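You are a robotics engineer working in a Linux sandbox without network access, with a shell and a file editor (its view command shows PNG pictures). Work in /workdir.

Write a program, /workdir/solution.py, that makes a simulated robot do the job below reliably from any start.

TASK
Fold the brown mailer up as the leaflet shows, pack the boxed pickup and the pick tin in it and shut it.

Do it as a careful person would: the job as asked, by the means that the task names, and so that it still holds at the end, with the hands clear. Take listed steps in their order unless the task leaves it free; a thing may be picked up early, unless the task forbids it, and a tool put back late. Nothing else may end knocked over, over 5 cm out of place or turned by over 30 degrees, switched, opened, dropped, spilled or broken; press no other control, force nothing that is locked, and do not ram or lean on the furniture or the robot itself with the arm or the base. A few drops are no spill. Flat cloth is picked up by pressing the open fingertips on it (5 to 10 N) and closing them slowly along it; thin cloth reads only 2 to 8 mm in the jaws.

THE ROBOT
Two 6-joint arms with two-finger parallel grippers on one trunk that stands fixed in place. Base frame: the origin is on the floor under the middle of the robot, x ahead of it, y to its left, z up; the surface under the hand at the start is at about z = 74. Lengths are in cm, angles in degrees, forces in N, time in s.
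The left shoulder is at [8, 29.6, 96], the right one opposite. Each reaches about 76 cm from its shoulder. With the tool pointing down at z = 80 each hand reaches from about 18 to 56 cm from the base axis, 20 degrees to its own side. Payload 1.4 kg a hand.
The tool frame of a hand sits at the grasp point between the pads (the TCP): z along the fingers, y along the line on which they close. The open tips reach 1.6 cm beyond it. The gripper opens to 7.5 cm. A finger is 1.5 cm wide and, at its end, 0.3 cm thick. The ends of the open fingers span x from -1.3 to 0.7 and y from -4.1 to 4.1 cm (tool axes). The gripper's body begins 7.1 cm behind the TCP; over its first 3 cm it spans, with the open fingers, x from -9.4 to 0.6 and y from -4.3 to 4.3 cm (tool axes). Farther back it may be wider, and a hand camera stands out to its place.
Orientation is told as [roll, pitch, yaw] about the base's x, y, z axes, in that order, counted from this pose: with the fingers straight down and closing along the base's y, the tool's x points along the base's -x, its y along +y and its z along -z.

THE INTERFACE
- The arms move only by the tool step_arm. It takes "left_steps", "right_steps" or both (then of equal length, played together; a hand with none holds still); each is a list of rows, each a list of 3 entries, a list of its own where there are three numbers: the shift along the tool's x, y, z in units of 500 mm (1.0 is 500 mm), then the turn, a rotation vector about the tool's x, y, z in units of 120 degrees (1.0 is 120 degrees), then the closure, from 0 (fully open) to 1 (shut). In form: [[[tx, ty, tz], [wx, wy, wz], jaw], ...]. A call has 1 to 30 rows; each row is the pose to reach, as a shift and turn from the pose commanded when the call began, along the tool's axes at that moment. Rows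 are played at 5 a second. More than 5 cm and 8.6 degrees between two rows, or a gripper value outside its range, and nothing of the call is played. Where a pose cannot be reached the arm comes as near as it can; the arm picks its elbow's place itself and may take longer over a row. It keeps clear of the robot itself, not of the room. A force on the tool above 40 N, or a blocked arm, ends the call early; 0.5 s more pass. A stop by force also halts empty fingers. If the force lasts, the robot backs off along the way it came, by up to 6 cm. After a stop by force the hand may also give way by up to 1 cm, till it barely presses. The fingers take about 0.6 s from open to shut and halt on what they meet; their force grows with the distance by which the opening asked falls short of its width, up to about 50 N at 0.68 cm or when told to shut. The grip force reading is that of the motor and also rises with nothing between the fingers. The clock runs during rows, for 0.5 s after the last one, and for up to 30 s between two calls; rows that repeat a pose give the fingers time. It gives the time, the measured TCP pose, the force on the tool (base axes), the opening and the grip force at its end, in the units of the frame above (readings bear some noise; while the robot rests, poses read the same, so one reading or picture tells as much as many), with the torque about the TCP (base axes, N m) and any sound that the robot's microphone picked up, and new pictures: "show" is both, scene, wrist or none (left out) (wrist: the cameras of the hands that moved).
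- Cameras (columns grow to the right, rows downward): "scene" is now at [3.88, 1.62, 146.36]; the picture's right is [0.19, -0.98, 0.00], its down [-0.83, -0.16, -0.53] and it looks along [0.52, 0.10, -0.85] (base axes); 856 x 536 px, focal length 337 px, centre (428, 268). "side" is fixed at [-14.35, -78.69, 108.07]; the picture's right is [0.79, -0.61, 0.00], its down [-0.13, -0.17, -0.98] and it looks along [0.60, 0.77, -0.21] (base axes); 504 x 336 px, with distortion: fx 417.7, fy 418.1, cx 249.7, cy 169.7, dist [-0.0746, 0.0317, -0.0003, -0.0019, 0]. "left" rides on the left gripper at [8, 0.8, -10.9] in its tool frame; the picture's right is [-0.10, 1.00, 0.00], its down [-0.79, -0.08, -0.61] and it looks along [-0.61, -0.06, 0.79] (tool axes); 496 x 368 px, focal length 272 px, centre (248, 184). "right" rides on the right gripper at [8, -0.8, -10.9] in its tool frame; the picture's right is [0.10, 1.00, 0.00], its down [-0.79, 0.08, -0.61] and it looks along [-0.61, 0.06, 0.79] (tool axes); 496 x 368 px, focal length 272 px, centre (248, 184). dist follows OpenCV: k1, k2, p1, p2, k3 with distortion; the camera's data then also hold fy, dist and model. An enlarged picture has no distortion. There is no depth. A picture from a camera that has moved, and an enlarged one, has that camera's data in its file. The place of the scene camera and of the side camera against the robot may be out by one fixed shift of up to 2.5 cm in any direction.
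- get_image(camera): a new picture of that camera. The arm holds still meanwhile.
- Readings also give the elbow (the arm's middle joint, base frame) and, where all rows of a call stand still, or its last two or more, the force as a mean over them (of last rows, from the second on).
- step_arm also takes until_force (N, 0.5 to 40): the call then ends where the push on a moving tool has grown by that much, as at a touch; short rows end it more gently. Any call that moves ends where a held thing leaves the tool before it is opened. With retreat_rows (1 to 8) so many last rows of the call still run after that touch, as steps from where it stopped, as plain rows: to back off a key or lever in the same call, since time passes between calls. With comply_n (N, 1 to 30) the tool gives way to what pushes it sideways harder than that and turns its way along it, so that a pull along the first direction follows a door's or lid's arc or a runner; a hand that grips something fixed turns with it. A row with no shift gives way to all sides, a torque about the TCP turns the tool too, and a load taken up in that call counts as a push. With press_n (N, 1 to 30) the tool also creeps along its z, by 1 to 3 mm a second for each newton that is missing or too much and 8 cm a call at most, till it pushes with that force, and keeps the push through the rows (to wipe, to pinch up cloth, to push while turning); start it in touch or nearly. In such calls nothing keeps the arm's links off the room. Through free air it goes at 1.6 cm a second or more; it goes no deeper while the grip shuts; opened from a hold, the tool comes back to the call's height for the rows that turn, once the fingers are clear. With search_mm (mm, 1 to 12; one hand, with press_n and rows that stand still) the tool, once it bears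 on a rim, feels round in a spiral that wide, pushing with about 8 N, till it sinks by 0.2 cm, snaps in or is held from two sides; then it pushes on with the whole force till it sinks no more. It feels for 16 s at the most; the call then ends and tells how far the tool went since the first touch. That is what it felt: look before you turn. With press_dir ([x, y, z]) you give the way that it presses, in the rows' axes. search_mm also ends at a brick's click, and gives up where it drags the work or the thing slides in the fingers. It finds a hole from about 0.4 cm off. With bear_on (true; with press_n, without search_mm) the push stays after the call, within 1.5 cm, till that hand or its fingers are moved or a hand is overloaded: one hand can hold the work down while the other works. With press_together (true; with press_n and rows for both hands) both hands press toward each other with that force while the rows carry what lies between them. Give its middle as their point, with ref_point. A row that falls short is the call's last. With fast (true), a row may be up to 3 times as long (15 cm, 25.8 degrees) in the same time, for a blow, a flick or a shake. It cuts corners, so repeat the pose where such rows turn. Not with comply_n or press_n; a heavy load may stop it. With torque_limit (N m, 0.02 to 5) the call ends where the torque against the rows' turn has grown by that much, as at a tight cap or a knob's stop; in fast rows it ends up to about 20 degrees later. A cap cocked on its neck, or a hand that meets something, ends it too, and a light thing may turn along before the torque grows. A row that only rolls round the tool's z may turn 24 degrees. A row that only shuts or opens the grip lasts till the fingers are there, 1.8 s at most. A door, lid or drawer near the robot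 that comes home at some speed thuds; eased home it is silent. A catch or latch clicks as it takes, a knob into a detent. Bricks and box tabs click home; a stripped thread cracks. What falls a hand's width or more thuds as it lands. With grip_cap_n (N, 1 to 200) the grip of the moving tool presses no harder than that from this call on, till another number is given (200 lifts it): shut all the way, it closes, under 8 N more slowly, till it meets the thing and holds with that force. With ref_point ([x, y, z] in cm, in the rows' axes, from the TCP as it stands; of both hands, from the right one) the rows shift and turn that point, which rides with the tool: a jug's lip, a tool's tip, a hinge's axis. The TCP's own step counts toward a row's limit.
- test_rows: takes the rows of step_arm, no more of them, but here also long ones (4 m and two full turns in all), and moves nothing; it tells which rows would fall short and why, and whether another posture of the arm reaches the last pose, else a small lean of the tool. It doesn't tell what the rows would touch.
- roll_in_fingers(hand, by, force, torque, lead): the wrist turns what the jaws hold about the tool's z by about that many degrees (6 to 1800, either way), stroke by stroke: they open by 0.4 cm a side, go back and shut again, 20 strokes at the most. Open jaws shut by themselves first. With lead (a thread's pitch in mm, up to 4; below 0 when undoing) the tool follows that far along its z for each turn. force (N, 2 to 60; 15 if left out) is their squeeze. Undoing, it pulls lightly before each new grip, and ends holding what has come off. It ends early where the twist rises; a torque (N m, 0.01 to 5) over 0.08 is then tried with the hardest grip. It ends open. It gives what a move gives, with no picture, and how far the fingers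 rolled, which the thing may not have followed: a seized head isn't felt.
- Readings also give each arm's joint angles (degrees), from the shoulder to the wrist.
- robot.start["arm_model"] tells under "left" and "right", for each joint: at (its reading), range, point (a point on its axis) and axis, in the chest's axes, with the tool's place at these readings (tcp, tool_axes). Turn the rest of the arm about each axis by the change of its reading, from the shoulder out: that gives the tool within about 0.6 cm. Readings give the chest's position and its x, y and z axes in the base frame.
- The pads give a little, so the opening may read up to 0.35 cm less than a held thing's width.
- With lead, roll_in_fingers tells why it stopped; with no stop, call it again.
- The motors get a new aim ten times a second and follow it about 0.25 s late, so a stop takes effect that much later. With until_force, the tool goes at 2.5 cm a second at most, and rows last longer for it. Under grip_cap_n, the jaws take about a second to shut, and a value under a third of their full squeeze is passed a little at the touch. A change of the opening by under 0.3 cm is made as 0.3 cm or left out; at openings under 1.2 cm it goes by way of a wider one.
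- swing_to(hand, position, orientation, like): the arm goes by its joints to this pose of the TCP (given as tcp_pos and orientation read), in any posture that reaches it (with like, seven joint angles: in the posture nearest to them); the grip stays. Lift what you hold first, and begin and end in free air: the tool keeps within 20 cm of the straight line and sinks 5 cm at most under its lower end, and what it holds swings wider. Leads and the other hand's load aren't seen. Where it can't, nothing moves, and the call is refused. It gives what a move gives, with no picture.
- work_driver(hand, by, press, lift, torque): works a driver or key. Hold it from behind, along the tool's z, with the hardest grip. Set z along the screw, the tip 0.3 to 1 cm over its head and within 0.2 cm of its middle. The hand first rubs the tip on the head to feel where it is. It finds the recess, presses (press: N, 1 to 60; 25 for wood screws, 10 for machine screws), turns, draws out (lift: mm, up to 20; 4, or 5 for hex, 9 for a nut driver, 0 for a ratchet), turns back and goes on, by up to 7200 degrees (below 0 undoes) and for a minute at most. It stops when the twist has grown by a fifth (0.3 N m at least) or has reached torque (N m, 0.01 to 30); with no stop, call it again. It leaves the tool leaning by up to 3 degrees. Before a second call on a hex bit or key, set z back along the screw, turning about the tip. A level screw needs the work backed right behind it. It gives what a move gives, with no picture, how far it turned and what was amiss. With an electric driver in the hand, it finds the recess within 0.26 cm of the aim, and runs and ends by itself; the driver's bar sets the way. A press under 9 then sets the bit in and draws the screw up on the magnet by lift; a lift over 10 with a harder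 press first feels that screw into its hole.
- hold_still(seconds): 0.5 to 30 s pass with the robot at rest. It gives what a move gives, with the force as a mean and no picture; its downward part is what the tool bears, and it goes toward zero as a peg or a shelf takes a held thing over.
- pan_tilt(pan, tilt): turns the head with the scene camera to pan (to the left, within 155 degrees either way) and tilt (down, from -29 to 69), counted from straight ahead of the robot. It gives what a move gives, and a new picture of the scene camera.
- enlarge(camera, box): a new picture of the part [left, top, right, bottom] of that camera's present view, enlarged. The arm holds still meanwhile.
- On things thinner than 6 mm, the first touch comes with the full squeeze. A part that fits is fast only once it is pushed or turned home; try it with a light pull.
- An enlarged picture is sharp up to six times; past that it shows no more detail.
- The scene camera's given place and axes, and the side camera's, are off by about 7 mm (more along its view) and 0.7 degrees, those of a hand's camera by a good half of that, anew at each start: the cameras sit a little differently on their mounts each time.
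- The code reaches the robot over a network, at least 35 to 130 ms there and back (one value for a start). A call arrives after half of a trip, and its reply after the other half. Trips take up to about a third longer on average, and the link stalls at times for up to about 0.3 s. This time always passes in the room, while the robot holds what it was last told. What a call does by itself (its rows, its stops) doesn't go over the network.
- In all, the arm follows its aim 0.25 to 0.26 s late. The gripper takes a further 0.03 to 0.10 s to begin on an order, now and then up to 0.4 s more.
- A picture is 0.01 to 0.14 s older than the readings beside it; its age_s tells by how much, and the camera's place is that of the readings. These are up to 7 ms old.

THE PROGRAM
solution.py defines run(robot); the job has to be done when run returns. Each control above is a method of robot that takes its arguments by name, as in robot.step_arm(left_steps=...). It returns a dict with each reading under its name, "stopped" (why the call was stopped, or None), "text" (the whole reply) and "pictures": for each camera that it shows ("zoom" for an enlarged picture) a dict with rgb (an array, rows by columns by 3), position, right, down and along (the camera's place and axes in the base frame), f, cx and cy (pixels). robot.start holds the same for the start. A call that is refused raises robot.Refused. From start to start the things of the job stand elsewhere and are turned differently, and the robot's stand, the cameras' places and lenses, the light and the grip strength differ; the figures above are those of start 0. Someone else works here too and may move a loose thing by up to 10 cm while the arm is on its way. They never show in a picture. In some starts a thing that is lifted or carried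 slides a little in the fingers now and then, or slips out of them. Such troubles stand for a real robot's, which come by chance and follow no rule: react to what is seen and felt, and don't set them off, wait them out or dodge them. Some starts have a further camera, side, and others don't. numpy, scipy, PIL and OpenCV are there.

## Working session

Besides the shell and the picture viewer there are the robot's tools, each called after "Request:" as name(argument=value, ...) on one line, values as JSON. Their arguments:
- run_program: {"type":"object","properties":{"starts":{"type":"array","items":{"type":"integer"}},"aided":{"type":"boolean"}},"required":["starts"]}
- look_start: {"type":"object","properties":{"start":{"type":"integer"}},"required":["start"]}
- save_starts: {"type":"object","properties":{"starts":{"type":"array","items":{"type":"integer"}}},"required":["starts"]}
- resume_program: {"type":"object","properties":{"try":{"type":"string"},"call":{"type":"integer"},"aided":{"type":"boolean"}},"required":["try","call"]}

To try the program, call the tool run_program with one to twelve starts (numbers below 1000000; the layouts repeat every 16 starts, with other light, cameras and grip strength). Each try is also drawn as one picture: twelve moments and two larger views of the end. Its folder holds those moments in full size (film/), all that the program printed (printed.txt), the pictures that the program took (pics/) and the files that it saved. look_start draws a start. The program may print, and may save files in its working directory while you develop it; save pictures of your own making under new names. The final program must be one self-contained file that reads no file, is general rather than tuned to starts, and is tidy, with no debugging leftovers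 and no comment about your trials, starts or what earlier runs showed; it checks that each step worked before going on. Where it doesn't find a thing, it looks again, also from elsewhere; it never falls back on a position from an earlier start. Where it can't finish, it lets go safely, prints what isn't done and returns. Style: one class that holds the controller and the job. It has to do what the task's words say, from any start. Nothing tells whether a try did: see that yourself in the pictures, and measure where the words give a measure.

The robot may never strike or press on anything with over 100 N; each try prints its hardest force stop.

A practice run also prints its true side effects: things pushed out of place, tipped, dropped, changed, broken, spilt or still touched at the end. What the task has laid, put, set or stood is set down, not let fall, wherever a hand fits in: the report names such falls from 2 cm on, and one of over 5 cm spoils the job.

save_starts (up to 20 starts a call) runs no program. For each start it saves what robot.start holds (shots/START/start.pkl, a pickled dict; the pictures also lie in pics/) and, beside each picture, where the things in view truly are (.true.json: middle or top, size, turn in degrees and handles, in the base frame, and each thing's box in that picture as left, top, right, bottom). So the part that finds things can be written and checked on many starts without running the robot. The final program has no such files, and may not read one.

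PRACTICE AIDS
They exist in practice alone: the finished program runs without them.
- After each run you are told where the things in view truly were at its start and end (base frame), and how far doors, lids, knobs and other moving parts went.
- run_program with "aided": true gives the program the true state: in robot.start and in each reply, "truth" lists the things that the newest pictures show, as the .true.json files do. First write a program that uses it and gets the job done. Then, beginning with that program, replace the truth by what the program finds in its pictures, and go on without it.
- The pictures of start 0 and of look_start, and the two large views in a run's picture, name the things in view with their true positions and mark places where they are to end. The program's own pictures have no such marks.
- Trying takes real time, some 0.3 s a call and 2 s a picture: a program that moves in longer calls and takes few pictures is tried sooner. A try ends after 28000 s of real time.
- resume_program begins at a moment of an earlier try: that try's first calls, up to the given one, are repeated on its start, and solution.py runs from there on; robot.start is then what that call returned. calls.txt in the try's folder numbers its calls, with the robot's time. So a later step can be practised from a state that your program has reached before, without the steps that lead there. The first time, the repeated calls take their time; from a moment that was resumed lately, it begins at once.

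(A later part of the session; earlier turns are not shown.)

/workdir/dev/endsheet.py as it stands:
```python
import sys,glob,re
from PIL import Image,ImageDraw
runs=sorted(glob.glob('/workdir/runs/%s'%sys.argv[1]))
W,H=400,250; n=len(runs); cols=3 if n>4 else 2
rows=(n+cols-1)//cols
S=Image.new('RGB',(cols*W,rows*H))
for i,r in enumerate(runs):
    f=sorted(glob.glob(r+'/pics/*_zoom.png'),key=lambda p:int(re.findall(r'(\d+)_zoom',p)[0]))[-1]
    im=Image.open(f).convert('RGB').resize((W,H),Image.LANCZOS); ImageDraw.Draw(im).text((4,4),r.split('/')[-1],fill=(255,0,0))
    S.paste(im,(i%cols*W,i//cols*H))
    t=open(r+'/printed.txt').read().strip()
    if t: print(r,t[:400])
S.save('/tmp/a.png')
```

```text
start 66: the program ran to its end; ended at 1044 s after 557 calls; force stops 0; side effects: none; picture: runs/136_start66/film.png
truly, at the start (base frame, cm): brown mailer middle [35.8, 3.0, 74.1], turned -119.0 degrees; boxed pickup middle [44.9, 36.7, 75.3], turned -80.0 degrees; brown mailer inside top [36.1, 2.8, 74.3], turned -119.0 degrees; pick tin middle [34.5, -25.9, 74.8], turned -159.0 degrees; brown mailer right outer wall middle [29.5, -8.2, 74.1], turned to -0.0 degrees (shut 90.0, open 0.0); brown mailer right wall top middle [27.6, -11.5, 74.1], turned to 0.0 degrees (shut 90.0, open 0.0); brown mailer right back ear middle [37.9, -11.5, 74.1], turned to 0.0 degrees (shut 90.0, open 0.0); brown mailer right inner wall middle [25.8, -14.7, 74.1], turned to 0.0 degrees (shut 90.0, open 0.0); brown mailer right front ear middle [22.3, -2.6, 74.1], turned to -0.0 degrees (shut 90.0, open 0.0); brown mailer back wall middle [43.7, -1.5, 74.1], turned to -0.0 degrees (shut 90.0, open 0.0); brown mailer right lid wing middle [46.2, -15.3,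 74.1], turned to 0.0 degrees (shut 90.0, open 0.0); brown mailer front wall middle [27.9, 7.4, 74.1], turned to 0.0 degrees (shut 90.0, open 0.0); brown mailer lid middle [51.5, -5.9, 74.1], turned to -0.0 degrees (shut 90.0, open 0.0); brown mailer left back ear middle [49.2, 8.6, 74.1], turned to 0.0 degrees (shut 90.0, open 0.0); brown mailer left outer wall middle [42.1, 14.1, 74.1], turned to -0.0 degrees (shut 90.0, open 0.0); brown mailer left front ear middle [33.6, 17.4, 74.1], turned to -0.0 degrees (shut 90.0, open 0.0)
truly, at the end (base frame, cm): brown mailer middle [38.3, -1.2, 74.1], turned -88.0 degrees; boxed pickup middle [38.4, 2.3, 75.6], turned -178.0 degrees; brown mailer inside top [38.7, -1.2, 74.3], turned -88.0 degrees; pick tin middle [38.4, -4.8, 75.1], turned 152.0 degrees; brown mailer right wall top middle [38.6, -10.3, 81.1], turned to 90.0 degrees (shut 90.0, open 0.0); brown mailer left wall top middle [38.1, 7.8, 81.0], turned to 91.2 degrees (shut 90.0, open 0.0); brown mailer right outer wall middle [38.6, -10.6, 77.6], turned to 89.6 degrees (shut 90.0, open 0.0); brown mailer right front ear middle [35.4, -10.3, 77.5], turned to 89.5 degrees (shut 90.0, open 0.0); brown mailer right lid wing middle [38.7, -9.1, 78.3], turned to 97.9 degrees (shut 90.0, open 0.0); brown mailer right inner wall middle [38.6, -9.9, 77.7], turned to 89.4 degrees (shut 90.0, open 0.0); brown mailer left outer wall middle [38.1, 8.1, 77.6], turned to 89.6 degrees (shut 90.0, open 0.0); brown mailer left front ear middle [34.9, 7.7, 77.5], turned to 89.5 degrees (shut 90.0, open 0.0); brown mailer left lid wing middle [38.3, 6.4, 78.3], turned to 102.8 degrees (shut 90.0, open 0.0); brown mailer left inner wall middle [38.1, 7.4, 77.6], turned to 88.2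 degrees (shut 90.0, open 0.0); brown mailer right back ear middle [41.6, -10.2, 77.4], turned to 89.5 degrees (shut 90.0, open 0.0); brown mailer left back ear middle [41.1, 7.9, 77.4], turned to 89.5 degrees (shut 90.0, open 0.0)
truly, parts that move: brown mailer right outer wall turns from 90 (shut) to 0 (open) degrees: -0 at the start, -0 to 90.3 on the way, 89.6 at the end; brown mailer right wall top turns from 90 (shut) to 0 (open) degrees: 0 at the start, 0 to 98.8 on the way, 90 at the end; brown mailer right back ear turns from 90 (shut) to 0 (open) degrees: 0 at the start, -50.8 to 156.1 on the way, 89.5 at the end; brown mailer right inner wall turns from 90 (shut) to 0 (open) degrees: 0 at the start, -0.1 to 110 on the way, 89.4 at the end; brown mailer right front ear turns from 90 (shut) to 0 (open) degrees: -0 at the start, -61.7 to 155.6 on the way, 89.5 at the end; brown mailer back wall turns from 90 (shut) to 0 (open) degrees: -0 at the start, -0.2 to 154 on the way, 91.1 at the end; brown mailer right lid wing turns from 90 (shut) to 0 (open) degrees: 0 at the start, -23 to 164.1 on the way, 97.9 at the end; brown mailer front wall turns from 90 (shut) to 0 (open) degrees: 0 at the start, 0 to 156 on the way, 89.3 at the end

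start 67: the program ran to its end; ended at 1145 s after 618 calls; force stops 0; side effects: none; picture: runs/136_start67/film.png
truly, at the start (base frame, cm): brown mailer middle [41.4, -0.9, 74.1], turned 144.0 degrees; boxed pickup middle [34.7, 31.3, 75.3], turned 119.0 degrees; brown mailer inside top [41.2, -1.2, 74.3], turned 144.0 degrees; pick tin middle [52.1, -25.8, 74.8], turned -124.0 degrees; brown mailer right inner wall middle [25.0, 11.1, 74.1], turned to 0.0 degrees (shut 90.0, open 0.0); brown mailer right wall top middle [28.0, 8.9, 74.1], turned to 0.0 degrees (shut 90.0, open 0.0); brown mailer right front ear middle [37.4, 13.1, 74.1], turned to -0.0 degrees (shut 90.0, open 0.0); brown mailer right outer wall middle [31.0, 6.6, 74.1], turned to -0.0 degrees (shut 90.0, open 0.0); brown mailer right back ear middle [26.8, -1.4, 74.1], turned to 0.0 degrees (shut 90.0, open 0.0); brown mailer front wall middle [46.7, 6.4, 74.1], turned to 0.0 degrees (shut 90.0, open 0.0); brown mailer tuck flap middle [25.7, -22.4, 74.1], turned to -0.0 degrees (shut 90.0, open 0.0); brown mailer back wall middle [36.0, -8.3, 74.1], turned to -0.0 degrees (shut 90.0, open 0.0); brown mailer right lid wing middle [22.1, -9.1, 74.1], turned to 0.0 degrees (shut 90.0, open 0.0); brown mailer left lid wing middle [39.5, -21.8, 74.1], turned to 0.0 degrees (shut 90.0, open 0.0); brown mailer left front ear middle [56.0, -0.4, 74.1], turned to -0.0 degrees (shut 90.0, open 0.0); brown mailer lid middle [30.8, -15.5, 74.1], turned to -0.0 degrees (shut 90.0, open 0.0)
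truly, at the end (base frame, cm): brown mailer middle [38.9, -1.1, 74.1], turned -89.0 degrees; boxed pickup middle [38.8, 2.5, 75.6], turned -179.0 degrees; pick tin middle [38.9, -4.6, 75.1], turned -132.0 degrees; brown mailer right wall top middle [39.0, -10.1, 81.1], turned to 89.5 degrees (shut 90.0, open 0.0); brown mailer left wall top middle [38.8, 7.9, 81.1], turned to 89.7 degrees (shut 90.0, open 0.0); brown mailer right outer wall middle [39.0, -10.5, 77.6], turned to 89.6 degrees (shut 90.0, open 0.0); brown mailer right front ear middle [35.8, -10.2, 77.5], turned to 89.5 degrees (shut 90.0, open 0.0); brown mailer right lid wing middle [39.1, -9.0, 78.3], turned to 96.2 degrees (shut 90.0, open 0.0); brown mailer left outer wall middle [38.8, 8.2, 77.6], turned to 89.6 degrees (shut 90.0, open 0.0); brown mailer right inner wall middle [39.0, -9.8, 77.7], turned to 89.9 degrees (shut 90.0, open 0.0); brown mailer left front ear middle [35.6, 7.8, 77.5], turned to 89.5 degrees (shut 90.0, open 0.0); brown mailer left lid wing middle [38.9, 6.6, 78.3], turned to 101.9 degrees (shut 90.0, open 0.0); brown mailer left inner wall middle [38.8, 7.5, 77.7], turned to 89.7 degrees (shut 90.0, open 0.0); brown mailer right back ear middle [42.1, -10.1, 77.4], turned to 89.5 degrees (shut 90.0, open 0.0); brown mailer left back ear middle [41.8, 7.9, 77.4], turned to 89.5 degrees (shut 90.0, open 0.0); brown mailer lid middle [38.9, -1.1, 80.8], turned to 91.3 degrees (shut 90.0, open 0.0)
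truly, parts that move: brown mailer right inner wall turns from 90 (shut) to 0 (open) degrees: 0 at the start, 0 to 109.3 on the way, 89.9 at the end; brown mailer right wall top turns from 90 (shut) to 0 (open) degrees: 0 at the start, 0 to 98.2 on the way, 89.5 at the end; brown mailer right front ear turns from 90 (shut) to 0 (open) degrees: -0 at the start, -71.8 to 157.4 on the way, 89.5 at the end; brown mailer right outer wall turns from 90 (shut) to 0 (open) degrees: -0 at the start, -0 to 90.5 on the way, 89.6 at the end; brown mailer right back ear turns from 90 (shut) to 0 (open) degrees: 0 at the start, -57.4 to 155.2 on the way, 89.5 at the end; brown mailer front wall turns from 90 (shut) to 0 (open) degrees: 0 at the start, 0 to 159.1 on the way, 89.3 at the end; brown mailer tuck flap turns from 90 (shut) to 0 (open) degrees: -0 at the start, -0.8 to 129.2 on the way, 88.3 at the end; brown mailer back wall turns from 90 (shut) to 0 (open) degrees: -0 at the start, -0.2 to 155.9 on the way, 91.1 at the end

start 68: the program ran to its end; ended at 1130 s after 632 calls; force stops 0; side effects: none; picture: runs/136_start68/film.png
truly, at the start (base frame, cm): brown mailer middle [35.8, -19.8, 74.1], turned 153.0 degrees; boxed pickup middle [36.8, 29.0, 75.3], turned 112.0 degrees; brown mailer inside top [35.7, -20.1, 74.3], turned 153.0 degrees; pick tin middle [49.5, -46.8, 74.8], turned -29.0 degrees; brown mailer right front ear middle [29.6, -6.6, 74.1], turned to -0.0 degrees (shut 90.0, open 0.0); brown mailer tuck flap middle [23.9, -43.5, 74.1], turned to -0.0 degrees (shut 90.0, open 0.0); brown mailer right wall top middle [21.0, -12.3, 74.1], turned to -0.0 degrees (shut 90.0, open 0.0); brown mailer right inner wall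 middle [17.7, -10.6, 74.1], turned to -0.0 degrees (shut 90.0, open 0.0); brown mailer right outer wall middle [24.4, -14.0, 74.1], turned to -0.0 degrees (shut 90.0, open 0.0); brown mailer front wall middle [39.9, -11.7, 74.1], turned to 0.0 degrees (shut 90.0, open 0.0); brown mailer left lid wing middle [37.4, -40.7, 74.1], turned to 0.0 degrees (shut 90.0, open 0.0); brown mailer lid middle [27.7, -35.9, 74.1], turned to -0.0 degrees (shut 90.0, open 0.0); brown mailer right back ear middle [21.5, -22.6, 74.1], turned to -0.0 degrees (shut 90.0, open 0.0); brown mailer right lid wing middle [18.1, -31.0, 74.1], turned to 0.0 degrees (shut 90.0, open 0.0); brown mailer left front ear middle [50.2, -16.9, 74.1], turned to -0.0 degrees (shut 90.0, open 0.0); brown mailer back wall middle [31.8, -27.9, 74.1], turned to -0.0 degrees (shut 90.0, open 0.0)
truly, at the end (base frame, cm): brown mailer middle [39.3, 0.0, 74.1], turned -90.0 degrees; boxed pickup middle [39.6, 3.4, 75.6], turned 179.0 degrees; brown mailer inside top [39.7, 0.0, 74.3], turned -90.0 degrees; pick tin middle [39.0, -3.5, 75.1], turned 2.0 degrees; brown mailer right wall top middle [39.2, -9.0, 81.1], turned to 90.2 degrees (shut 90.0, open 0.0); brown mailer left wall top middle [39.4, 9.0, 81.1], turned to 90.3 degrees (shut 90.0, open 0.0); brown mailer right outer wall middle [39.2, -9.4, 77.6], turned to 89.6 degrees (shut 90.0, open 0.0); brown mailer right front ear middle [36.1, -9.0, 77.5], turned to 89.5 degrees (shut 90.0, open 0.0); brown mailer right lid wing middle [39.4, -7.8, 78.3], turned to 98.8 degrees (shut 90.0, open 0.0); brown mailer right inner wall middle [39.2, -8.7, 77.7], turned to 89.2 degrees (shut 90.0, open 0.0); brown mailer left outer wall middle [39.4, 9.3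, 77.6], turned to 89.6 degrees (shut 90.0, open 0.0); brown mailer left front ear middle [36.2, 9.0, 77.5], turned to 89.5 degrees (shut 90.0, open 0.0); brown mailer left lid wing middle [39.5, 7.6, 78.3], turned to 102.7 degrees (shut 90.0, open 0.0); brown mailer left inner wall middle [39.4, 8.6, 77.7], turned to 89.1 degrees (shut 90.0, open 0.0); brown mailer right back ear middle [42.3, -9.1, 77.4], turned to 89.5 degrees (shut 90.0, open 0.0); brown mailer left back ear middle [42.4, 9.0, 77.4], turned to 89.5 degrees (shut 90.0, open 0.0)
truly, parts that move: brown mailer right front ear turns from 90 (shut) to 0 (open) degrees: -0 at the start, -64.1 to 155.9 on the way, 89.5 at the end; brown mailer tuck flap turns from 90 (shut) to 0 (open) degrees: -0 at the start, -0.9 to 133.9 on the way, 88.3 at the end; brown mailer right wall top turns from 90 (shut) to 0 (open) degrees: -0 at the start, -0 to 98.5 on the way, 90.2 at the end; brown mailer right inner wall turns from 90 (shut) to 0 (open) degrees: -0 at the start, -0 to 107.2 on the way, 89.2 at the end; brown mailer right outer wall turns from 90 (shut) to 0 (open) degrees: -0 at the start, -0 to 90.4 on the way, 89.6 at the end; brown mailer front wall turns from 90 (shut) to 0 (open) degrees: 0 at the start, 0 to 156.7 on the way, 89.4 at the end; brown mailer left lid wing turns from 90 (shut) to 0 (open) degrees: 0 at the start, -7 to 172 on the way, 102.7 at the end; brown mailer lid turns from 90 (shut) to 0 (open) degrees: -0 at the start, -2.1 to 91.5 on the way, 91.3 at the end

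start 69: the program ran to its end; ended at 1028 s after 547 calls; force stops 0; side effects: none; picture: runs/136_start69/film.png
truly, at the start (base frame, cm): brown mailer middle [45.9, -4.2, 74.1], turned -112.0 degrees; boxed pickup middle [37.8, 30.5, 75.3], turned 118.0 degrees; brown mailer inside top [46.3, -4.3, 74.3], turned -112.0 degrees; pick tin middle [44.9, -31.8, 74.8], turned 54.0 degrees; brown mailer left front ear middle [41.8, 9.8, 74.1], turned to -0.0 degrees (shut 90.0, open 0.0); brown mailer front wall middle [37.5, -0.8, 74.1], turned to 0.0 degrees (shut 90.0, open 0.0); brown mailer left outer wall middle [50.6, 7.7, 74.1], turned to -0.0 degrees (shut 90.0, open 0.0); brown mailer left wall top middle [52.0, 11.2, 74.1], turned to 0.0 degrees (shut 90.0, open 0.0); brown mailer left inner wall middle [53.4, 14.7, 74.1], turned to 0.0 degrees (shut 90.0, open 0.0); brown mailer right front ear middle [33.3, -11.5, 74.1], turned to -0.0 degrees (shut 90.0, open 0.0); brown mailer left back ear middle [58.5, 3.2, 74.1], turned to 0.0 degrees (shut 90.0, open 0.0); brown mailer right outer wall middle [41.1, -16.1, 74.1], turned to -0.0 degrees (shut 90.0, open 0.0); brown mailer back wall middle [54.4, -7.6, 74.1], turned to -0.0 degrees (shut 90.0, open 0.0); brown mailer right wall top middle [39.7, -19.6, 74.1], turned to 0.0 degrees (shut 90.0, open 0.0); brown mailer right inner wall middle [38.4, -23.0, 74.1], turned to 0.0 degrees (shut 90.0, open 0.0); brown mailer right back ear middle [49.9, -18.2, 74.1], turned to 0.0 degrees (shut 90.0, open 0.0)
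truly, at the end (base frame, cm): brown mailer middle [39.0, 0.9, 74.1], turned -86.0 degrees; boxed pickup middle [39.1, 4.3, 75.6], turned -176.0 degrees; brown mailer inside top [39.4, 0.9, 74.3], turned -86.0 degrees; pick tin middle [39.0, -2.4, 75.1], turned 59.0 degrees; brown mailer right wall top middle [39.7, -8.1, 81.1], turned to 90.1 degrees (shut 90.0, open 0.0); brown mailer left wall top middle [38.4, 9.9, 81.1], turned to 90.3 degrees (shut 90.0, open 0.0); brown mailer right front ear middle [36.5, -8.3, 77.5], turned to 89.5 degrees (shut 90.0, open 0.0); brown mailer right outer wall middle [39.7, -8.4, 77.6], turned to 89.6 degrees (shut 90.0, open 0.0); brown mailer left outer wall middle [38.4, 10.2, 77.6], turned to 89.6 degrees (shut 90.0, open 0.0); brown mailer right lid wing middle [39.7, -7.0, 78.3], turned to 96.8 degrees (shut 90.0, open 0.0); brown mailer right inner wall middle [39.7, -7.7, 77.7], turned to 89.3 degrees (shut 90.0, open 0.0); brown mailer left lid wing middle [38.6, 8.7, 78.3], turned to 99.6 degrees (shut 90.0, open 0.0); brown mailer left front ear middle [35.2, 9.7, 77.5], turned to 89.5 degrees (shut 90.0, open 0.0); brown mailer left inner wall middle [38.4, 9.5, 77.7], turned to 89.1 degrees (shut 90.0, open 0.0); brown mailer left back ear middle [41.5, 10.1, 77.4], turned to 89.5 degrees (shut 90.0, open 0.0); brown mailer right back ear middle [42.7, -7.9, 77.4], turned to 89.5 degrees (shut 90.0, open 0.0)
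truly, parts that move: brown mailer left front ear turns from 90 (shut) to 0 (open) degrees: -0 at the start, -70.4 to 158.9 on the way, 89.5 at the end; brown mailer front wall turns from 90 (shut) to 0 (open) degrees: 0 at the start, 0 to 158.7 on the way, 89.3 at the end; brown mailer left outer wall turns from 90 (shut) to 0 (open) degrees: -0 at the start, -0.7 to 90.4 on the way, 89.6 at the end; brown mailer left wall top turns from 90 (shut) to 0 (open) degrees: 0 at the start, -0.4 to 99.3 on the way, 90.3 at the end; brown mailer left inner wall turns from 90 (shut) to 0 (open) degrees: 0 at the start, 0 to 107.2 on the way, 89.1 at the end; brown mailer right front ear turns from 90 (shut) to 0 (open) degrees: -0 at the start, -70.4 to 154.1 on the way, 89.5 at the end; brown mailer left back ear turns from 90 (shut) to 0 (open) degrees: 0 at the start, -52.8 to 151.5 on the way, 89.5 at the end; brown mailer right outer wall turns from 90 (shut) to 0 (open) degrees: -0 at the start, -0 to 90.4 on the way, 89.6 at the end

start 70: the program ran to its end; ended at 1063 s after 581 calls; force stops 0; side effects: none; picture: runs/136_start70/film.png
truly, at the start (base frame, cm): brown mailer middle [34.3, -7.1, 74.1], turned -124.0 degrees; boxed pickup middle [59.0, 22.6, 75.3], turned -107.0 degrees; brown mailer inside top [34.6, -7.3, 74.3], turned -124.0 degrees; pick tin middle [31.5, -38.5, 74.8], turned -53.0 degrees; brown mailer right lid wing middle [43.1, -26.2, 74.1], turned to 0.0 degrees (shut 90.0, open 0.0); brown mailer right back ear middle [35.2, -21.7, 74.1], turned to 0.0 degrees (shut 90.0, open 0.0); brown mailer right wall top middle [25.0, -20.8, 74.1], turned to 0.0 degrees (shut 90.0, open 0.0); brown mailer right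 outer wall middle [27.1, -17.7, 74.1], turned to -0.0 degrees (shut 90.0, open 0.0); brown mailer right inner wall middle [22.9, -23.9, 74.1], turned to 0.0 degrees (shut 90.0, open 0.0); brown mailer lid middle [49.2, -17.3, 74.1], turned to -0.0 degrees (shut 90.0, open 0.0); brown mailer back wall middle [41.8, -12.3, 74.1], turned to -0.0 degrees (shut 90.0, open 0.0); brown mailer tuck flap middle [56.3, -22.1, 74.1], turned to -0.0 degrees (shut 90.0, open 0.0); brown mailer right front ear middle [20.4, -11.6, 74.1], turned to -0.0 degrees (shut 90.0, open 0.0); brown mailer left lid wing middle [55.3, -8.4, 74.1], turned to 0.0 degrees (shut 90.0, open 0.0); brown mailer left back ear middle [48.2, -2.6, 74.1], turned to 0.0 degrees (shut 90.0, open 0.0); brown mailer front wall middle [26.8, -2.0, 74.1], turned to 0.0 degrees (shut 90.0, open 0.0)
truly, at the end (base frame, cm): brown mailer middle [38.4, -0.1, 74.1], turned -90.0 degrees; boxed pickup middle [38.5, 3.4, 75.6], turned 0.0 degrees; brown mailer inside top [38.8, -0.1, 74.3], turned -90.0 degrees; pick tin middle [38.4, -3.5, 75.1], turned 4.0 degrees; brown mailer right wall top middle [38.4, -9.1, 81.0], turned to 90.5 degrees (shut 90.0, open 0.0); brown mailer left wall top middle [38.4, 8.9, 81.1], turned to 89.9 degrees (shut 90.0, open 0.0); brown mailer right outer wall middle [38.4, -9.5, 77.6], turned to 89.6 degrees (shut 90.0, open 0.0); brown mailer right front ear middle [35.2, -9.1, 77.5], turned to 89.5 degrees (shut 90.0, open 0.0); brown mailer right lid wing middle [38.5, -7.9, 78.3], turned to 98.3 degrees (shut 90.0, open 0.0); brown mailer right inner wall middle [38.4, -8.8, 77.6], turned to 88.9 degrees (shut 90.0, open 0.0); brown mailer left outer wall middle [38.4,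 9.2, 77.6], turned to 89.6 degrees (shut 90.0, open 0.0); brown mailer left front ear middle [35.2, 8.9, 77.5], turned to 89.5 degrees (shut 90.0, open 0.0); brown mailer left lid wing middle [38.5, 7.5, 78.3], turned to 102.7 degrees (shut 90.0, open 0.0); brown mailer left inner wall middle [38.4, 8.5, 77.7], turned to 89.5 degrees (shut 90.0, open 0.0); brown mailer right back ear middle [41.5, -9.1, 77.4], turned to 89.5 degrees (shut 90.0, open 0.0); brown mailer left back ear middle [41.5, 8.9, 77.4], turned to 89.5 degrees (shut 90.0, open 0.0)
truly, parts that move: brown mailer right lid wing turns from 90 (shut) to 0 (open) degrees: 0 at the start, -22.9 to 164.9 on the way, 98.3 at the end; brown mailer right back ear turns from 90 (shut) to 0 (open) degrees: 0 at the start, -56.5 to 158.1 on the way, 89.5 at the end; brown mailer right wall top turns from 90 (shut) to 0 (open) degrees: 0 at the start, 0 to 99.4 on the way, 90.5 at the end; brown mailer right outer wall turns from 90 (shut) to 0 (open) degrees: -0 at the start, -0 to 90.4 on the way, 89.6 at the end; brown mailer right inner wall turns from 90 (shut) to 0 (open) degrees: 0 at the start, 0 to 110 on the way, 88.9 at the end; brown mailer lid turns from 90 (shut) to 0 (open) degrees: -0 at the start, -2.4 to 91.3 on the way, 91.3 at the end; brown mailer back wall turns from 90 (shut) to 0 (open) degrees: -0 at the start, -0.1 to 155.7 on the way, 91.1 at the end; brown mailer tuck flap turns from 90 (shut) to 0 (open) degrees: -0 at the start, -0.1 to 128.9 on the way, 88.3 at the end

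start 71: the program ran to its end; ended at 1113 s after 591 calls; force stops 0; side effects: none; picture: runs/136_start71/film.png
truly, at the start (base frame, cm): brown mailer middle [26.5, -15.4, 74.1], turned -92.0 degrees; boxed pickup middle [43.0, 15.1, 75.3], turned 26.0 degrees; brown mailer inside top [26.9, -15.5, 74.3], turned -92.0 degrees; pick tin middle [44.8, -45.2, 74.8], turned -157.0 degrees; brown mailer right inner wall middle [25.7, -35.7, 74.1], turned to 0.0 degrees (shut 90.0, open 0.0); brown mailer right wall top middle [25.8, -32.0, 74.1], turned to 0.0 degrees (shut 90.0, open 0.0); brown mailer right outer wall middle [26.0, -28.2, 74.1], turned to -0.0 degrees (shut 90.0, open 0.0); brown mailer right front ear middle [17.1, -26.6, 74.1], turned to -0.0 degrees (shut 90.0, open 0.0); brown mailer left inner wall middle [27.4, 4.8, 74.1], turned to 0.0 degrees (shut 90.0, open 0.0); brown mailer right back ear middle [35.0, -27.3, 74.1], turned to 0.0 degrees (shut 90.0, open 0.0); brown mailer left wall top middle [27.2, 1.1, 74.1], turned to 0.0 degrees (shut 90.0, open 0.0); brown mailer right lid wing middle [44.1, -26.9, 74.1], turned to 0.0 degrees (shut 90.0, open 0.0); brown mailer front wall middle [17.5, -15.1, 74.1], turned to 0.0 degrees (shut 90.0, open 0.0); brown mailer left outer wall middle [27.0, -2.7, 74.1], turned to -0.0 degrees (shut 90.0, open 0.0)
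truly, at the end (base frame, cm): brown mailer middle [38.1, 0.2, 74.1], turned -90.0 degrees; boxed pickup middle [38.3, 4.1, 75.6], turned 0.0 degrees; brown mailer inside top [38.5, 0.2, 74.3], turned -90.0 degrees; pick tin middle [38.2, -3.1, 75.1], turned -136.0 degrees; brown mailer left wall top middle [38.1, 9.2, 81.1], turned to 87.5 degrees (shut 90.0, open 0.0); brown mailer right wall top middle [38.1, -8.8, 81.1], turned to 89.9 degrees (shut 90.0, open 0.0); brown mailer left outer wall middle [38.1, 9.5, 77.6], turned to 89.6 degrees (shut 90.0, open 0.0); brown mailer left front ear middle [34.9, 9.2, 77.5], turned to 89.5 degrees (shut 90.0, open 0.0); brown mailer right outer wall middle [38.1, -9.2, 77.6], turned to 89.6 degrees (shut 90.0, open 0.0); brown mailer left lid wing middle [38.3, 8.1, 78.3], turned to 96.2 degrees (shut 90.0, open 0.0); brown mailer right front ear middle [35.0, -8.8, 77.5], turned to 89.5 degrees (shut 90.0, open 0.0); brown mailer left inner wall middle [38.1, 8.8, 77.7], turned to 91.9 degrees (shut 90.0, open 0.0); brown mailer right lid wing middle [38.3, -7.6, 78.3], turned to 99.9 degrees (shut 90.0, open 0.0); brown mailer right inner wall middle [38.1, -8.4, 77.7], turned to 89.5 degrees (shut 90.0, open 0.0); brown mailer left back ear middle [41.2, 9.2, 77.4], turned to 89.5 degrees (shut 90.0, open 0.0); brown mailer right back ear middle [41.2, -8.8, 77.4], turned to 89.5 degrees (shut 90.0, open 0.0)
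truly, parts that move: brown mailer right inner wall turns from 90 (shut) to 0 (open) degrees: 0 at the start, 0 to 110.6 on the way, 89.5 at the end; brown mailer right wall top turns from 90 (shut) to 0 (open) degrees: 0 at the start, -0.3 to 98.2 on the way, 89.9 at the end; brown mailer right outer wall turns from 90 (shut) to 0 (open) degrees: -0 at the start, -1 to 90.3 on the way, 89.6 at the end; brown mailer right front ear turns from 90 (shut) to 0 (open) degrees: -0 at the start, -68.7 to 158.6 on the way, 89.5 at the end; brown mailer left inner wall turns from 90 (shut) to 0 (open) degrees: 0 at the start, 0 to 109.6 on the way, 91.9 at the end; brown mailer right back ear turns from 90 (shut) to 0 (open) degrees: 0 at the start, -42.7 to 146.3 on the way, 89.5 at the end; brown mailer left wall top turns from 90 (shut) to 0 (open) degrees: 0 at the start, 0 to 99.3 on the way, 87.5 at the end; brown mailer right lid wing turns from 90 (shut) to 0 (open) degrees: 0 at the start, 0 to 167.3 on the way, 99.9 at the end

start 72: the program ran to its end; ended at 1037 s after 553 calls; force stops 0; side effects: none; picture: runs/136_start72/film.png
truly, at the start (base frame, cm): brown mailer middle [35.0, 3.6, 74.1], turned -77.0 degrees; boxed pickup middle [48.4, 48.4, 75.3], turned -43.0 degrees; brown mailer inside top [35.4, 3.7, 74.3], turned -77.0 degrees; pick tin middle [40.9, -35.8, 74.8], turned 62.0 degrees; brown mailer right front ear middle [28.8, -9.5, 74.1], turned to -0.0 degrees (shut 90.0, open 0.0); brown mailer right outer wall middle [37.8, -8.8, 74.1], turned to -0.0 degrees (shut 90.0, open 0.0); brown mailer right wall top middle [38.6, -12.5, 74.1], turned to 0.0 degrees (shut 90.0, open 0.0); brown mailer right inner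 wall middle [39.5, -16.2, 74.1], turned to 0.0 degrees (shut 90.0, open 0.0); brown mailer left wall top middle [31.4, 19.8, 74.1], turned to 0.0 degrees (shut 90.0, open 0.0); brown mailer left outer wall middle [32.2, 16.1, 74.1], turned to -0.0 degrees (shut 90.0, open 0.0); brown mailer left inner wall middle [30.6, 23.5, 74.1], turned to 0.0 degrees (shut 90.0, open 0.0); brown mailer left back ear middle [41.2, 16.8, 74.1], turned to 0.0 degrees (shut 90.0, open 0.0); brown mailer front wall middle [26.2, 1.7, 74.1], turned to 0.0 degrees (shut 90.0, open 0.0); brown mailer right back ear middle [46.3, -5.6, 74.1], turned to 0.0 degrees (shut 90.0, open 0.0); brown mailer left front ear middle [23.7, 12.9, 74.1], turned to -0.0 degrees (shut 90.0, open 0.0); brown mailer left lid wing middle [50.2, 18.1, 74.1], turned to 0.0 degrees (shut 90.0, open 0.0)
truly, at the end (base frame, cm): brown mailer middle [39.2, -1.0, 74.1], turned -91.0 degrees; boxed pickup middle [39.4, 2.6, 75.6], turned -1.0 degrees; brown mailer inside top [39.6, -1.0, 74.3], turned -91.0 degrees; pick tin middle [39.1, -4.4, 75.1], turned 68.0 degrees; brown mailer right wall top middle [39.1, -10.0, 81.1], turned to 89.8 degrees (shut 90.0, open 0.0); brown mailer left wall top middle [39.4, 8.1, 81.0], turned to 91.1 degrees (shut 90.0, open 0.0); brown mailer right outer wall middle [39.1, -10.3, 77.6], turned to 89.6 degrees (shut 90.0, open 0.0); brown mailer left outer wall middle [39.4, 8.4, 77.6], turned to 89.6 degrees (shut 90.0, open 0.0); brown mailer left front ear middle [36.2, 8.1, 77.5], turned to 89.5 degrees (shut 90.0, open 0.0); brown mailer right front ear middle [35.9, -9.9, 77.5], turned to 89.5 degrees (shut 90.0, open 0.0); brown mailer right lid wing middle [39.2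, -8.8, 78.3], turned to 97.9 degrees (shut 90.0, open 0.0); brown mailer right inner wall middle [39.1, -9.6, 77.7], turned to 89.6 degrees (shut 90.0, open 0.0); brown mailer left lid wing middle [39.5, 6.7, 78.3], turned to 102.2 degrees (shut 90.0, open 0.0); brown mailer left inner wall middle [39.3, 7.7, 77.6], turned to 88.3 degrees (shut 90.0, open 0.0); brown mailer right back ear middle [42.1, -10.0, 77.4], turned to 89.5 degrees (shut 90.0, open 0.0); brown mailer left back ear middle [42.4, 8.0, 77.4], turned to 89.5 degrees (shut 90.0, open 0.0)
truly, parts that move: brown mailer right front ear turns from 90 (shut) to 0 (open) degrees: -0 at the start, -65.7 to 156.9 on the way, 89.5 at the end; brown mailer right outer wall turns from 90 (shut) to 0 (open) degrees: -0 at the start, -0 to 90.4 on the way, 89.6 at the end; brown mailer right wall top turns from 90 (shut) to 0 (open) degrees: 0 at the start, 0 to 99.4 on the way, 89.8 at the end; brown mailer right inner wall turns from 90 (shut) to 0 (open) degrees: 0 at the start, 0 to 108.5 on the way, 89.6 at the end; brown mailer left wall top turns from 90 (shut) to 0 (open) degrees: 0 at the start, -0.4 to 98.3 on the way, 91.1 at the end; brown mailer left outer wall turns from 90 (shut) to 0 (open) degrees: -0 at the start, -0.7 to 90.4 on the way, 89.6 at the end; brown mailer left inner wall turns from 90 (shut) to 0 (open) degrees: 0 at the start, 0 to 109.5 on the way, 88.3 at the end; brown mailer left back ear turns from 90 (shut) to 0 (open) degrees: 0 at the start, -56 to 150.8 on the way, 89.5 at the end
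```

```bash
cd /workdir; for d in runs/136_*; do echo $d $(wc -c < $d/printed.txt); done; cmp solution.py runs/136_start72/solution.py && echo same; python3 dev/endsheet.py '136_*'
```

```text
runs/136_start63 0
runs/136_start64 0
runs/136_start65 0
runs/136_start66 0
runs/136_start67 0
runs/136_start68 0
runs/136_start69 0
runs/136_start70 0
runs/136_start71 0
runs/136_start72 0
same
```

View /tmp/a.png

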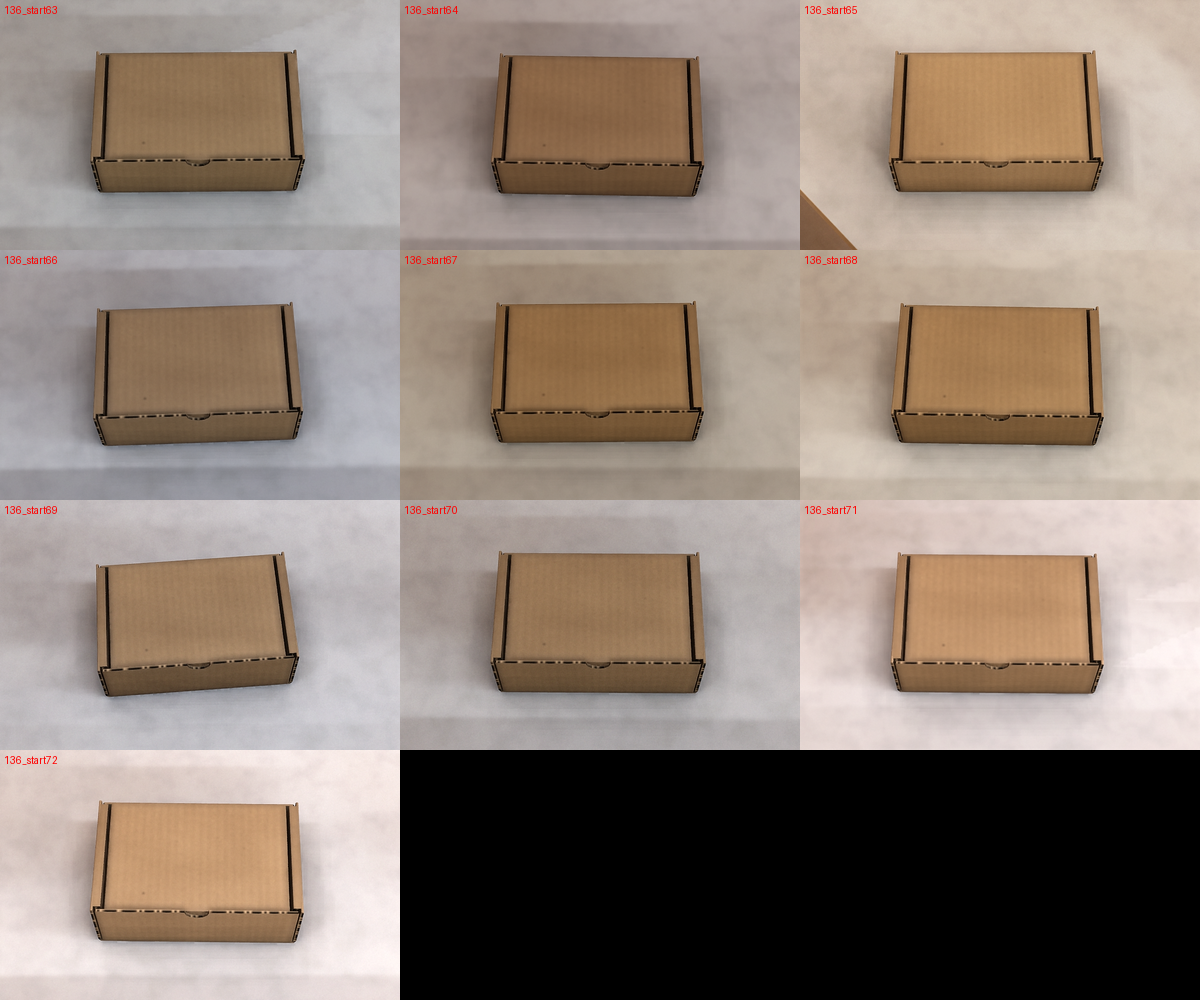

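```bash
cd /workdir && cat src/20_fit.py src/25_find.py; sed -n 150,351p src/40_fold.py | head -0
```

```text
    # ------------------------------------------------------------------ seeing

    def view_of(self, picture, hand=None):
        """A picture with its camera as told; hand names the arm that carries the camera."""
        logs = np.log(cv2.GaussianBlur(picture['rgb'].astype(np.float32) + 6, (0, 0), 0.7))
        told = vec(*picture['position']), np.stack([picture[k] for k in ('right', 'down', 'along')], 1)
        view = {'rgb': picture['rgb'], 'logs': logs, 'f': picture['f'], 'centre': vec(picture['cx'], picture['cy']),
                'told': told, 'hand': hand, 'read': hand and self.read_pose(hand)}
        view['eye'], view['axes'] = self.camera_of(view, self.state)
        return view

    @staticmethod
    def camera_of(view, state):
        eye, axes = view['told']
        if view['hand'] is None:
            return eye + state[SCENE][:3], turn(state[SCENE][3:]) @ axes
        errors, (position, tool_axes) = state[ARM[view['hand']]], view['read']
        true_position, true_axes = true_pose(view['hand'], position, tool_axes, errors)
        return (true_position + true_axes @ ((eye - position) @ tool_axes + errors[18:21]),
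                true_axes @ turn(errors[21:24]) @ tool_axes.T @ axes)

    def wrist_view(self, hand):
        self.settle(hand)
        return self.view_of(self.call('get_image', camera=NAME[hand])['pictures'][NAME[hand]], hand)

    def scene_view(self, points=None):
        """The scene camera's picture, enlarged round points if there are any."""
        if points is None:
            self.scene = self.call('get_image', camera='scene')['pictures']['scene']
            return self.view_of(self.scene)
        pixels = project(self.view_of(self.scene), points)
        size = vec(*self.scene['rgb'].shape[1::-1])
        half = size / 2 * np.clip((np.ptp(pixels, axis=0) / size).max() * 1.15, 1 / 6, 1)
        middle = np.clip((pixels.min(0) + pixels.max(0)) / 2, half, size - half)
        box = [int(v) for v in np.r_[middle - half, middle + half]]
        return self.view_of(self.call('enlarge', camera='scene', box=box)['pictures']['zoom'])

    def corners(self):
        return np.vstack(self.outlines(self.state[BLANK]))

    @staticmethod
    def visible_edges(view, shape):
        """The edge points that a view should show: panel, point, pixel, outward normal in the picture,
        and whether more card lies beyond them."""
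        turns, shifts = shape[0][EDGE_OWNER], shape[1][EDGE_OWNER]
        points = np.einsum('nij,nj->ni', turns, EDGE_POINT) + shifts
        outward, faces = np.einsum('nij,nj->ni', turns, EDGE_NORMAL), turns[:, :, 2]
        distance = np.linalg.norm(points - view['eye'], axis=1)
        sight = unit(points - view['eye'])
        across = unit(np.cross(sight, np.cross(faces, outward)))
        across *= np.sign((across * outward).sum(1))[:, None]
        points = points + faces * np.sign((across * faces).sum(1))[:, None] * CARD / 2
        pixels = project(view, points)
        normals = unit(project(view, points + 0.01 * across) - pixels)
        along = unit(project(view, points + 0.01 * np.cross(faces, outward)) - pixels)
        normals = unit(normals - along * (normals * along).sum(1)[:, None])
        inside, _ = panel_hits(shape, view['eye'], points - 0.45 * across)
        beyond, reach = panel_hits(shape, view['eye'], points + 0.3 * across)
        behind = (reach - 1) * distance
        parallel = np.abs((shape[0][beyond, :, 2] * faces).sum(1)) > 0.9
        hidden = (beyond >= 0) & ((behind < -0.6) | (parallel & (behind < 1.0)))
        size = view['rgb'].shape[1::-1]
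        keep = ((inside == EDGE_OWNER) & ~hidden & ((pixels > 2) & (pixels < vec(*size) - 2)).all(1)
                & ((points - view['eye']) @ view['axes'][:, 2] > 3))
        return EDGE_OWNER[keep], points[keep], pixels[keep], normals[keep], beyond[keep] >= 0

    @staticmethod
    def edge_strength(view, pixels, normals, on_card, reach):
        """How much the picture looks like a card's edge at offsets along each normal."""
        offsets = np.arange(-reach - 4, reach + 4.1, 0.5)
        strip = sample(view['logs'], pixels[:, None] + offsets[None, :, None] * normals[:, None])
        blue, brown, light = strip[..., 2], strip[..., 0] - strip[..., 2], strip[..., 0]
        lit = (light[:, :-16] > 4.25) & (light[:, 16:] > 4.25)
        on_table = np.where(brown[:, :-16] - brown[:, 16:] > 0.22, blue[:, 10:-6] - blue[:, 6:-10], 0)
        all_brown = np.minimum(brown[:, :-16], brown[:, 16:]) > 0.45
        shaded = np.where(all_brown, np.abs(light[:, 10:-6] - light[:, 6:-10]), 0)
        return offsets[8:-8], np.nan_to_num(np.where(on_card[:, None], shaded, on_table) * lit)

    def edge_equations(self, view, blank, reach):
        """For each edge point found: its miss in pixels, and the miss's derivatives by the camera's
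        shift and turn and by the blank's numbers. Also which points were to be seen and found."""
        shape = shape_of(blank)
        owners, points, pixels, normals, on_card = self.visible_edges(view, shape)
        if not len(owners):
            return np.zeros(0), np.zeros((0, 6 + len(blank))), on_card, on_card
        offsets, strength = self.edge_strength(view, pixels, normals, on_card, reach)
        best = (strength * np.exp(-0.5 * (offsets / reach) ** 2)).argmax(1)
        rows, peak = np.arange(len(best)), np.clip(best, 1, len(offsets) - 2)
        before, top, after = strength[rows, peak - 1], strength[rows, peak], strength[rows, peak + 1]
        found = (best == peak) & (top > np.where(on_card, 0.07, 0.1))
        miss = offsets[peak] + 0.25 * np.clip((before - after) / np.minimum(before - 2 * top + after, -1e-6), -2, 2)
        local = (points - view['eye']) @ view['axes']
        slope = np.c_[normals, -(normals * local[:, :2]).sum(1) / local[:, 2]] * view['f'] / local[:, 2:]
        slope = slope @ view['axes'].T
        hinges = np.einsum('nij,nj->ni', shape[0], CREASE) + shape[1]
        axes = np.einsum('nij,nj->ni', shape[0], CREASE_AXIS)
        axes[0] = UP
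        by_angle = (np.cross(points[:, None] - hinges, slope[:, None]) * axes).sum(2) * CARRIED_BY[owners]
        by_camera = np.c_[-slope, -np.radians(np.cross(points - view['eye'], slope))]
        return miss[found], np.c_[by_camera, slope[:, :2], np.radians(by_angle)][found], on_card, found

    def fit(self, view, reaches=(12, 8, 5, 3, 3)):
        """Fit the blank's edges to a view and, if they match, update the whole estimate by it.
        Returns the share of the edges against the table that matched."""
        eye, axes = self.camera_of(view, self.state)
        blank = self.state[BLANK].copy()
        link = np.zeros((6 + len(blank), len(self.state)))
        link[6:, BLANK] = np.eye(len(blank))
        for i in range(len(self.state))[ARM.get(view['hand'], SCENE)]:
            nudged = self.camera_of(view, self.state + 0.01 * (np.arange(len(self.state)) == i))
            link[:6, i] = np.r_[nudged[0] - eye, turn_of(nudged[1] @ axes.T)] / 0.01
        play = np.r_[[0.12] * 3, [0.25] * 3] if view['hand'] else np.full(6, 0.02)
        prior = link @ self.doubt @ link.T + np.diag(np.r_[play, np.full(len(blank), 0.02)] ** 2)
        prior_weight, change = np.linalg.inv(prior), np.zeros(len(prior))
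        for reach in reaches:
            view['eye'], view['axes'] = eye + change[:3], turn(change[3:6]) @ axes
            miss, slopes, on_card, found = self.edge_equations(view, blank + change[6:], reach)
            noise = max(reach / 6, 0.6) * np.where(on_card[found], 2.5, 1)
            step = np.zeros_like(change)
            for _ in range(4):
                weights = 0.15 / (noise ** 2 + (miss - slopes @ step) ** 2)
                weight = prior_weight + slopes.T @ (weights[:, None] * slopes)
                step = np.linalg.solve(weight, slopes.T @ (weights * miss) - prior_weight @ change)
            change += step
        view['eye'], view['axes'] = eye + change[:3], turn(change[3:6]) @ axes
        matched = (~on_card[found] & (np.abs(miss - slopes @ step) < 1.5)).sum()
        share = matched / max((~on_card).sum(), 1)
        view['surprise'] = change @ prior_weight @ change
        if matched < 30 or share < 0.2 or view['surprise'] > 90:
            view['eye'], view['axes'] = eye, axes
            return 0.0
        gain = self.doubt @ link.T @ prior_weight
        self.state += gain @ change
        self.doubt -= gain @ (prior - np.linalg.inv(weight)) @ gain.T
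        return share

    def loosen(self, entries, spreads):
        """Forget what was known of these entries of the estimate, beyond their values."""
        self.doubt[entries, :] = self.doubt[:, entries] = 0
        self.doubt[entries, entries] = np.square(spreads)

    def fit_fingertips(self, view):
        """Learn a camera's mount from where its open fingertips lie in a view."""
        hand, entries = view['hand'], np.arange(len(self.state))[ARM[view['hand']]][18:]
        position, axes = view['read']
        eye, camera = (view['told'][0] - position) @ axes, axes.T @ view['told'][1]
        tips = vec([0.5, -self.width(hand) / 2 - 0.15, 1.63], [0.5, self.width(hand) / 2 + 0.15, 1.63])

        def expected(mount):
            return project(dict(view, eye=eye + mount[:3], axes=turn(mount[3:]) @ camera), tips).ravel()

        seen = []
        for u, v in expected(np.zeros(6)).reshape(2, 2).astype(int):
            patch = view['rgb'][v - 28:v + 28, u - 28:u + 28].max(2).astype(np.float32)
            patch = cv2.resize(patch, None, fx=4, fy=4, interpolation=cv2.INTER_CUBIC)
            dark, light = np.percentile(patch, [3, 70])
            labels = cv2.connectedComponents((patch < 0.6 * dark + 0.4 * light).astype(np.uint8))[1]
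            rows, columns = np.where(labels == np.bincount(labels[-1][labels[-1] > 0], minlength=2).argmax())
            if light < 100 or not len(rows) or rows.min() < 4 or np.ptp(columns[rows < rows.min() + 8]) > 32:
                return False
            seen += [(columns[rows < rows.min() + 8].mean() + 0.5) / 4 + u - 28, rows.min() / 4 + v - 28]
        miss = seen - expected(self.state[entries])
        link = np.zeros((4, len(self.state)))
        link[:, entries] = np.stack([expected(self.state[entries] + step) - expected(self.state[entries])
                                     for step in 0.01 * np.eye(6)], 1) / 0.01
        weight = np.linalg.inv(link @ self.doubt @ link.T + 0.7 ** 2 * np.eye(4))
        if miss @ weight @ miss > 25:
            return False
        gain = self.doubt @ link.T @ weight
        self.state += gain @ miss
        self.doubt -= gain @ link @ self.doubt
        return True

    # ------------------------------------------------------------------ finding

    @staticmethod
    def colours(view):
        """Masks of a view by colour, which is counted from the table's: table, card and each hand's item."""
        near = sample(view['logs'], project(view, MAP[50:130:2, 50:250:2])).reshape(-1, 3)
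        near = near[np.isfinite(near[:, 2])] if np.isfinite(near[:, 2]).sum() > 20 else view['logs'].reshape(-1, 3)
        low, high = np.percentile(near[:, 2], [70, 90])
        table = np.median(near[(near[:, 2] >= low) & (near[:, 2] <= high)], 0)
        red, green, blue = np.moveaxis(view['logs'] - table, 2, 0)
        warm = red - blue > np.interp(green, (-2.4, -1.4, -0.7), (1.2, 0.55, 0.22))
        return {'table': (np.abs(red - blue) < 0.16) & (green > -0.6),
                'card': warm & (red - green < 0.3 + 0.3 * (red - blue)),
                'black': (green < -1.6) & (red - green < 0.05),
                RIGHT: red - green > np.interp(red - blue, (0.25, 0.5, 0.9, 3), (0.25, 0.38, 0.67, 1.4)),
                LEFT: (red - green < -0.2) & (green < -0.4)}

    @staticmethod
    def on_map(view, mask):
        return np.nan_to_num(sample(mask.astype(np.float32), project(view, MAP)))

    @staticmethod
    def outlines(blank):
        return [outline @ axes.T + shift for outline, axes, shift in zip(OUTLINE, *shape_of(blank))]

    def silhouette(self, view, blank):
        """The cells of the map that the mailer hides from a camera."""
        return filled([cells_of(unproject(view, project(view, points), 0)) for points in self.outlines(blank)])

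    def find_mailer(self, view, twists, reach):
        """The place, within reach of the present one, where the mailer's silhouette suits a view
        best, and how well (1 at the most)."""
        colours = self.colours(view)
        seen = self.on_map(view, colours['card']) - self.on_map(view, colours['table'])
        margin, best = int(reach / CELL), (-np.inf, None)
        seen = np.pad(seen, margin)
        for twist in twists:
            blank = self.state[BLANK].copy()
            blank[2] += twist
            away = distance_to(self.silhouette(view, blank))
            inside, around = (away < 0) & (away > -4), (away > 0) & (away < 3)
            template = (inside / inside.sum() - around / around.sum()).astype(np.float32) / 2
            scores = cv2.matchTemplate(seen, template, cv2.TM_CCORR)
            shift = (vec(*np.unravel_index(scores.argmax(), scores.shape)) - margin) * CELL
            if scores.max() > best[0]:
                best = scores.max(), vec(*blank[:2] + shift, wrap(blank[2]))
        return best[1], best[0]

    def map_table(self, view):
        """Learn how far each cell lies inside the table's edge and from the leaflet, which is known by its drawings."""
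        colours = self.colours(view)
        arms = np.zeros(view['rgb'].shape[:2], np.uint8)
        for hand in NAME:
            position, axes = self.read_pose(hand)
            elbow, wrist = vec(*self.reading[NAME[hand] + '_elbow']), position - axes @ WRIST_TO_TCP
            for point in (*np.linspace(shoulder(hand), elbow, 8), *np.linspace(elbow, wrist, 8)):
                depth = max((point - view['eye']) @ view['axes'][:, 2], 10)
                cv2.circle(arms, project(view, point).astype(int).tolist(), int(8 * view['f'] / depth), 1, -1)
        bare = distance_to(self.on_map(view, colours['table'] & (arms == 0)) > 0.5) < -0.6
        table = filled([np.vstack([part for part in patches(bare) if len(part) * CELL ** 2 > 150])])
        self.support = 0.6 - distance_to(table)
        elsewhere = (self.support > 3) & (distance_to(self.silhouette(view, self.state[BLANK])) > 2)
        brown = patches((self.on_map(view, colours['card']) > 0.5) & elsewhere)
        from_drawings = distance_to(filled([part for part in brown if len(part) * CELL ** 2 > 15]))
        ink = cv2.morphologyEx(view['logs'][..., 1], cv2.MORPH_BLACKHAT, np.ones((5, 5))) > 0.09
        leaflet = (from_drawings < 1.6) | (self.on_map(view, ink) > 0.5) & elsewhere & (from_drawings < 8)
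        self.clearing = distance_to(distance_to(leaflet) < 8) + 6

    @staticmethod
    def item_corners(item, place):
        """The points that bound an item's coloured part when it lies at place = (x, y, yaw, height)."""
        if item.length:
            points = [(x * item.length / 2, y * item.width / 2, z)
                      for x in (1, -1) for y in (1, -1) for z in (0, item.height)]
        else:
            points = [(0.46 * item.width * cos(a), 0.46 * item.width * sin(a), item.height) for a in range(0, 360, 15)]
        return points @ turn([0, 0, place[2]]).T + (place[0], place[1], TABLE + place[3])

    def find_item(self, hand, view):
        """Where a hand's item lies in a view, as (x, y, yaw, height); None if it isn't seen whole.
        From near by, its size in the picture tells how far the hand's height is off."""
        item, colours = ITEM[hand], self.colours(view)
        mask = colours[hand] | colours['black'] & (hand == LEFT)
        mask = cv2.morphologyEx(mask.astype(np.uint8), cv2.MORPH_CLOSE, np.ones((5, 5)))
        parts = [part for part in patches(mask) if colours[hand][tuple(part.astype(int).T[::-1])].mean() > 0.3]
        directions = np.stack([cos(np.arange(0, 360, 10)), sin(np.arange(0, 360, 10))])
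        for pixels in parts[:3]:
            middle = unproject(view, pixels.mean(0), 0.7 * item.height)
            scale = np.linalg.norm(middle - view['eye']) / view['f']

            def misses(place):
                expected = project(view, self.item_corners(item, place))
                beyond = ((expected @ directions).max(0) - (pixels @ directions).max(0) - 0.5) * scale
                if scale < 0.11:
                    return np.r_[beyond - item.rim, 0.02 * place[3]]
                return np.r_[beyond - np.clip(np.median(beyond), -0.1, 2 * scale), 10 * place[3]]

            best = min((least_squares(misses, (*middle[:2], yaw, 0), x_scale=(1, 1, 10, 1), loss='soft_l1', f_scale=0.1)
                        for yaw in (0, 60, 120)), key=lambda result: result.cost)
            if np.abs(best.fun).mean() < 0.4 and abs(best.x[3]) < 3.5:
                return best.x
        return None
```

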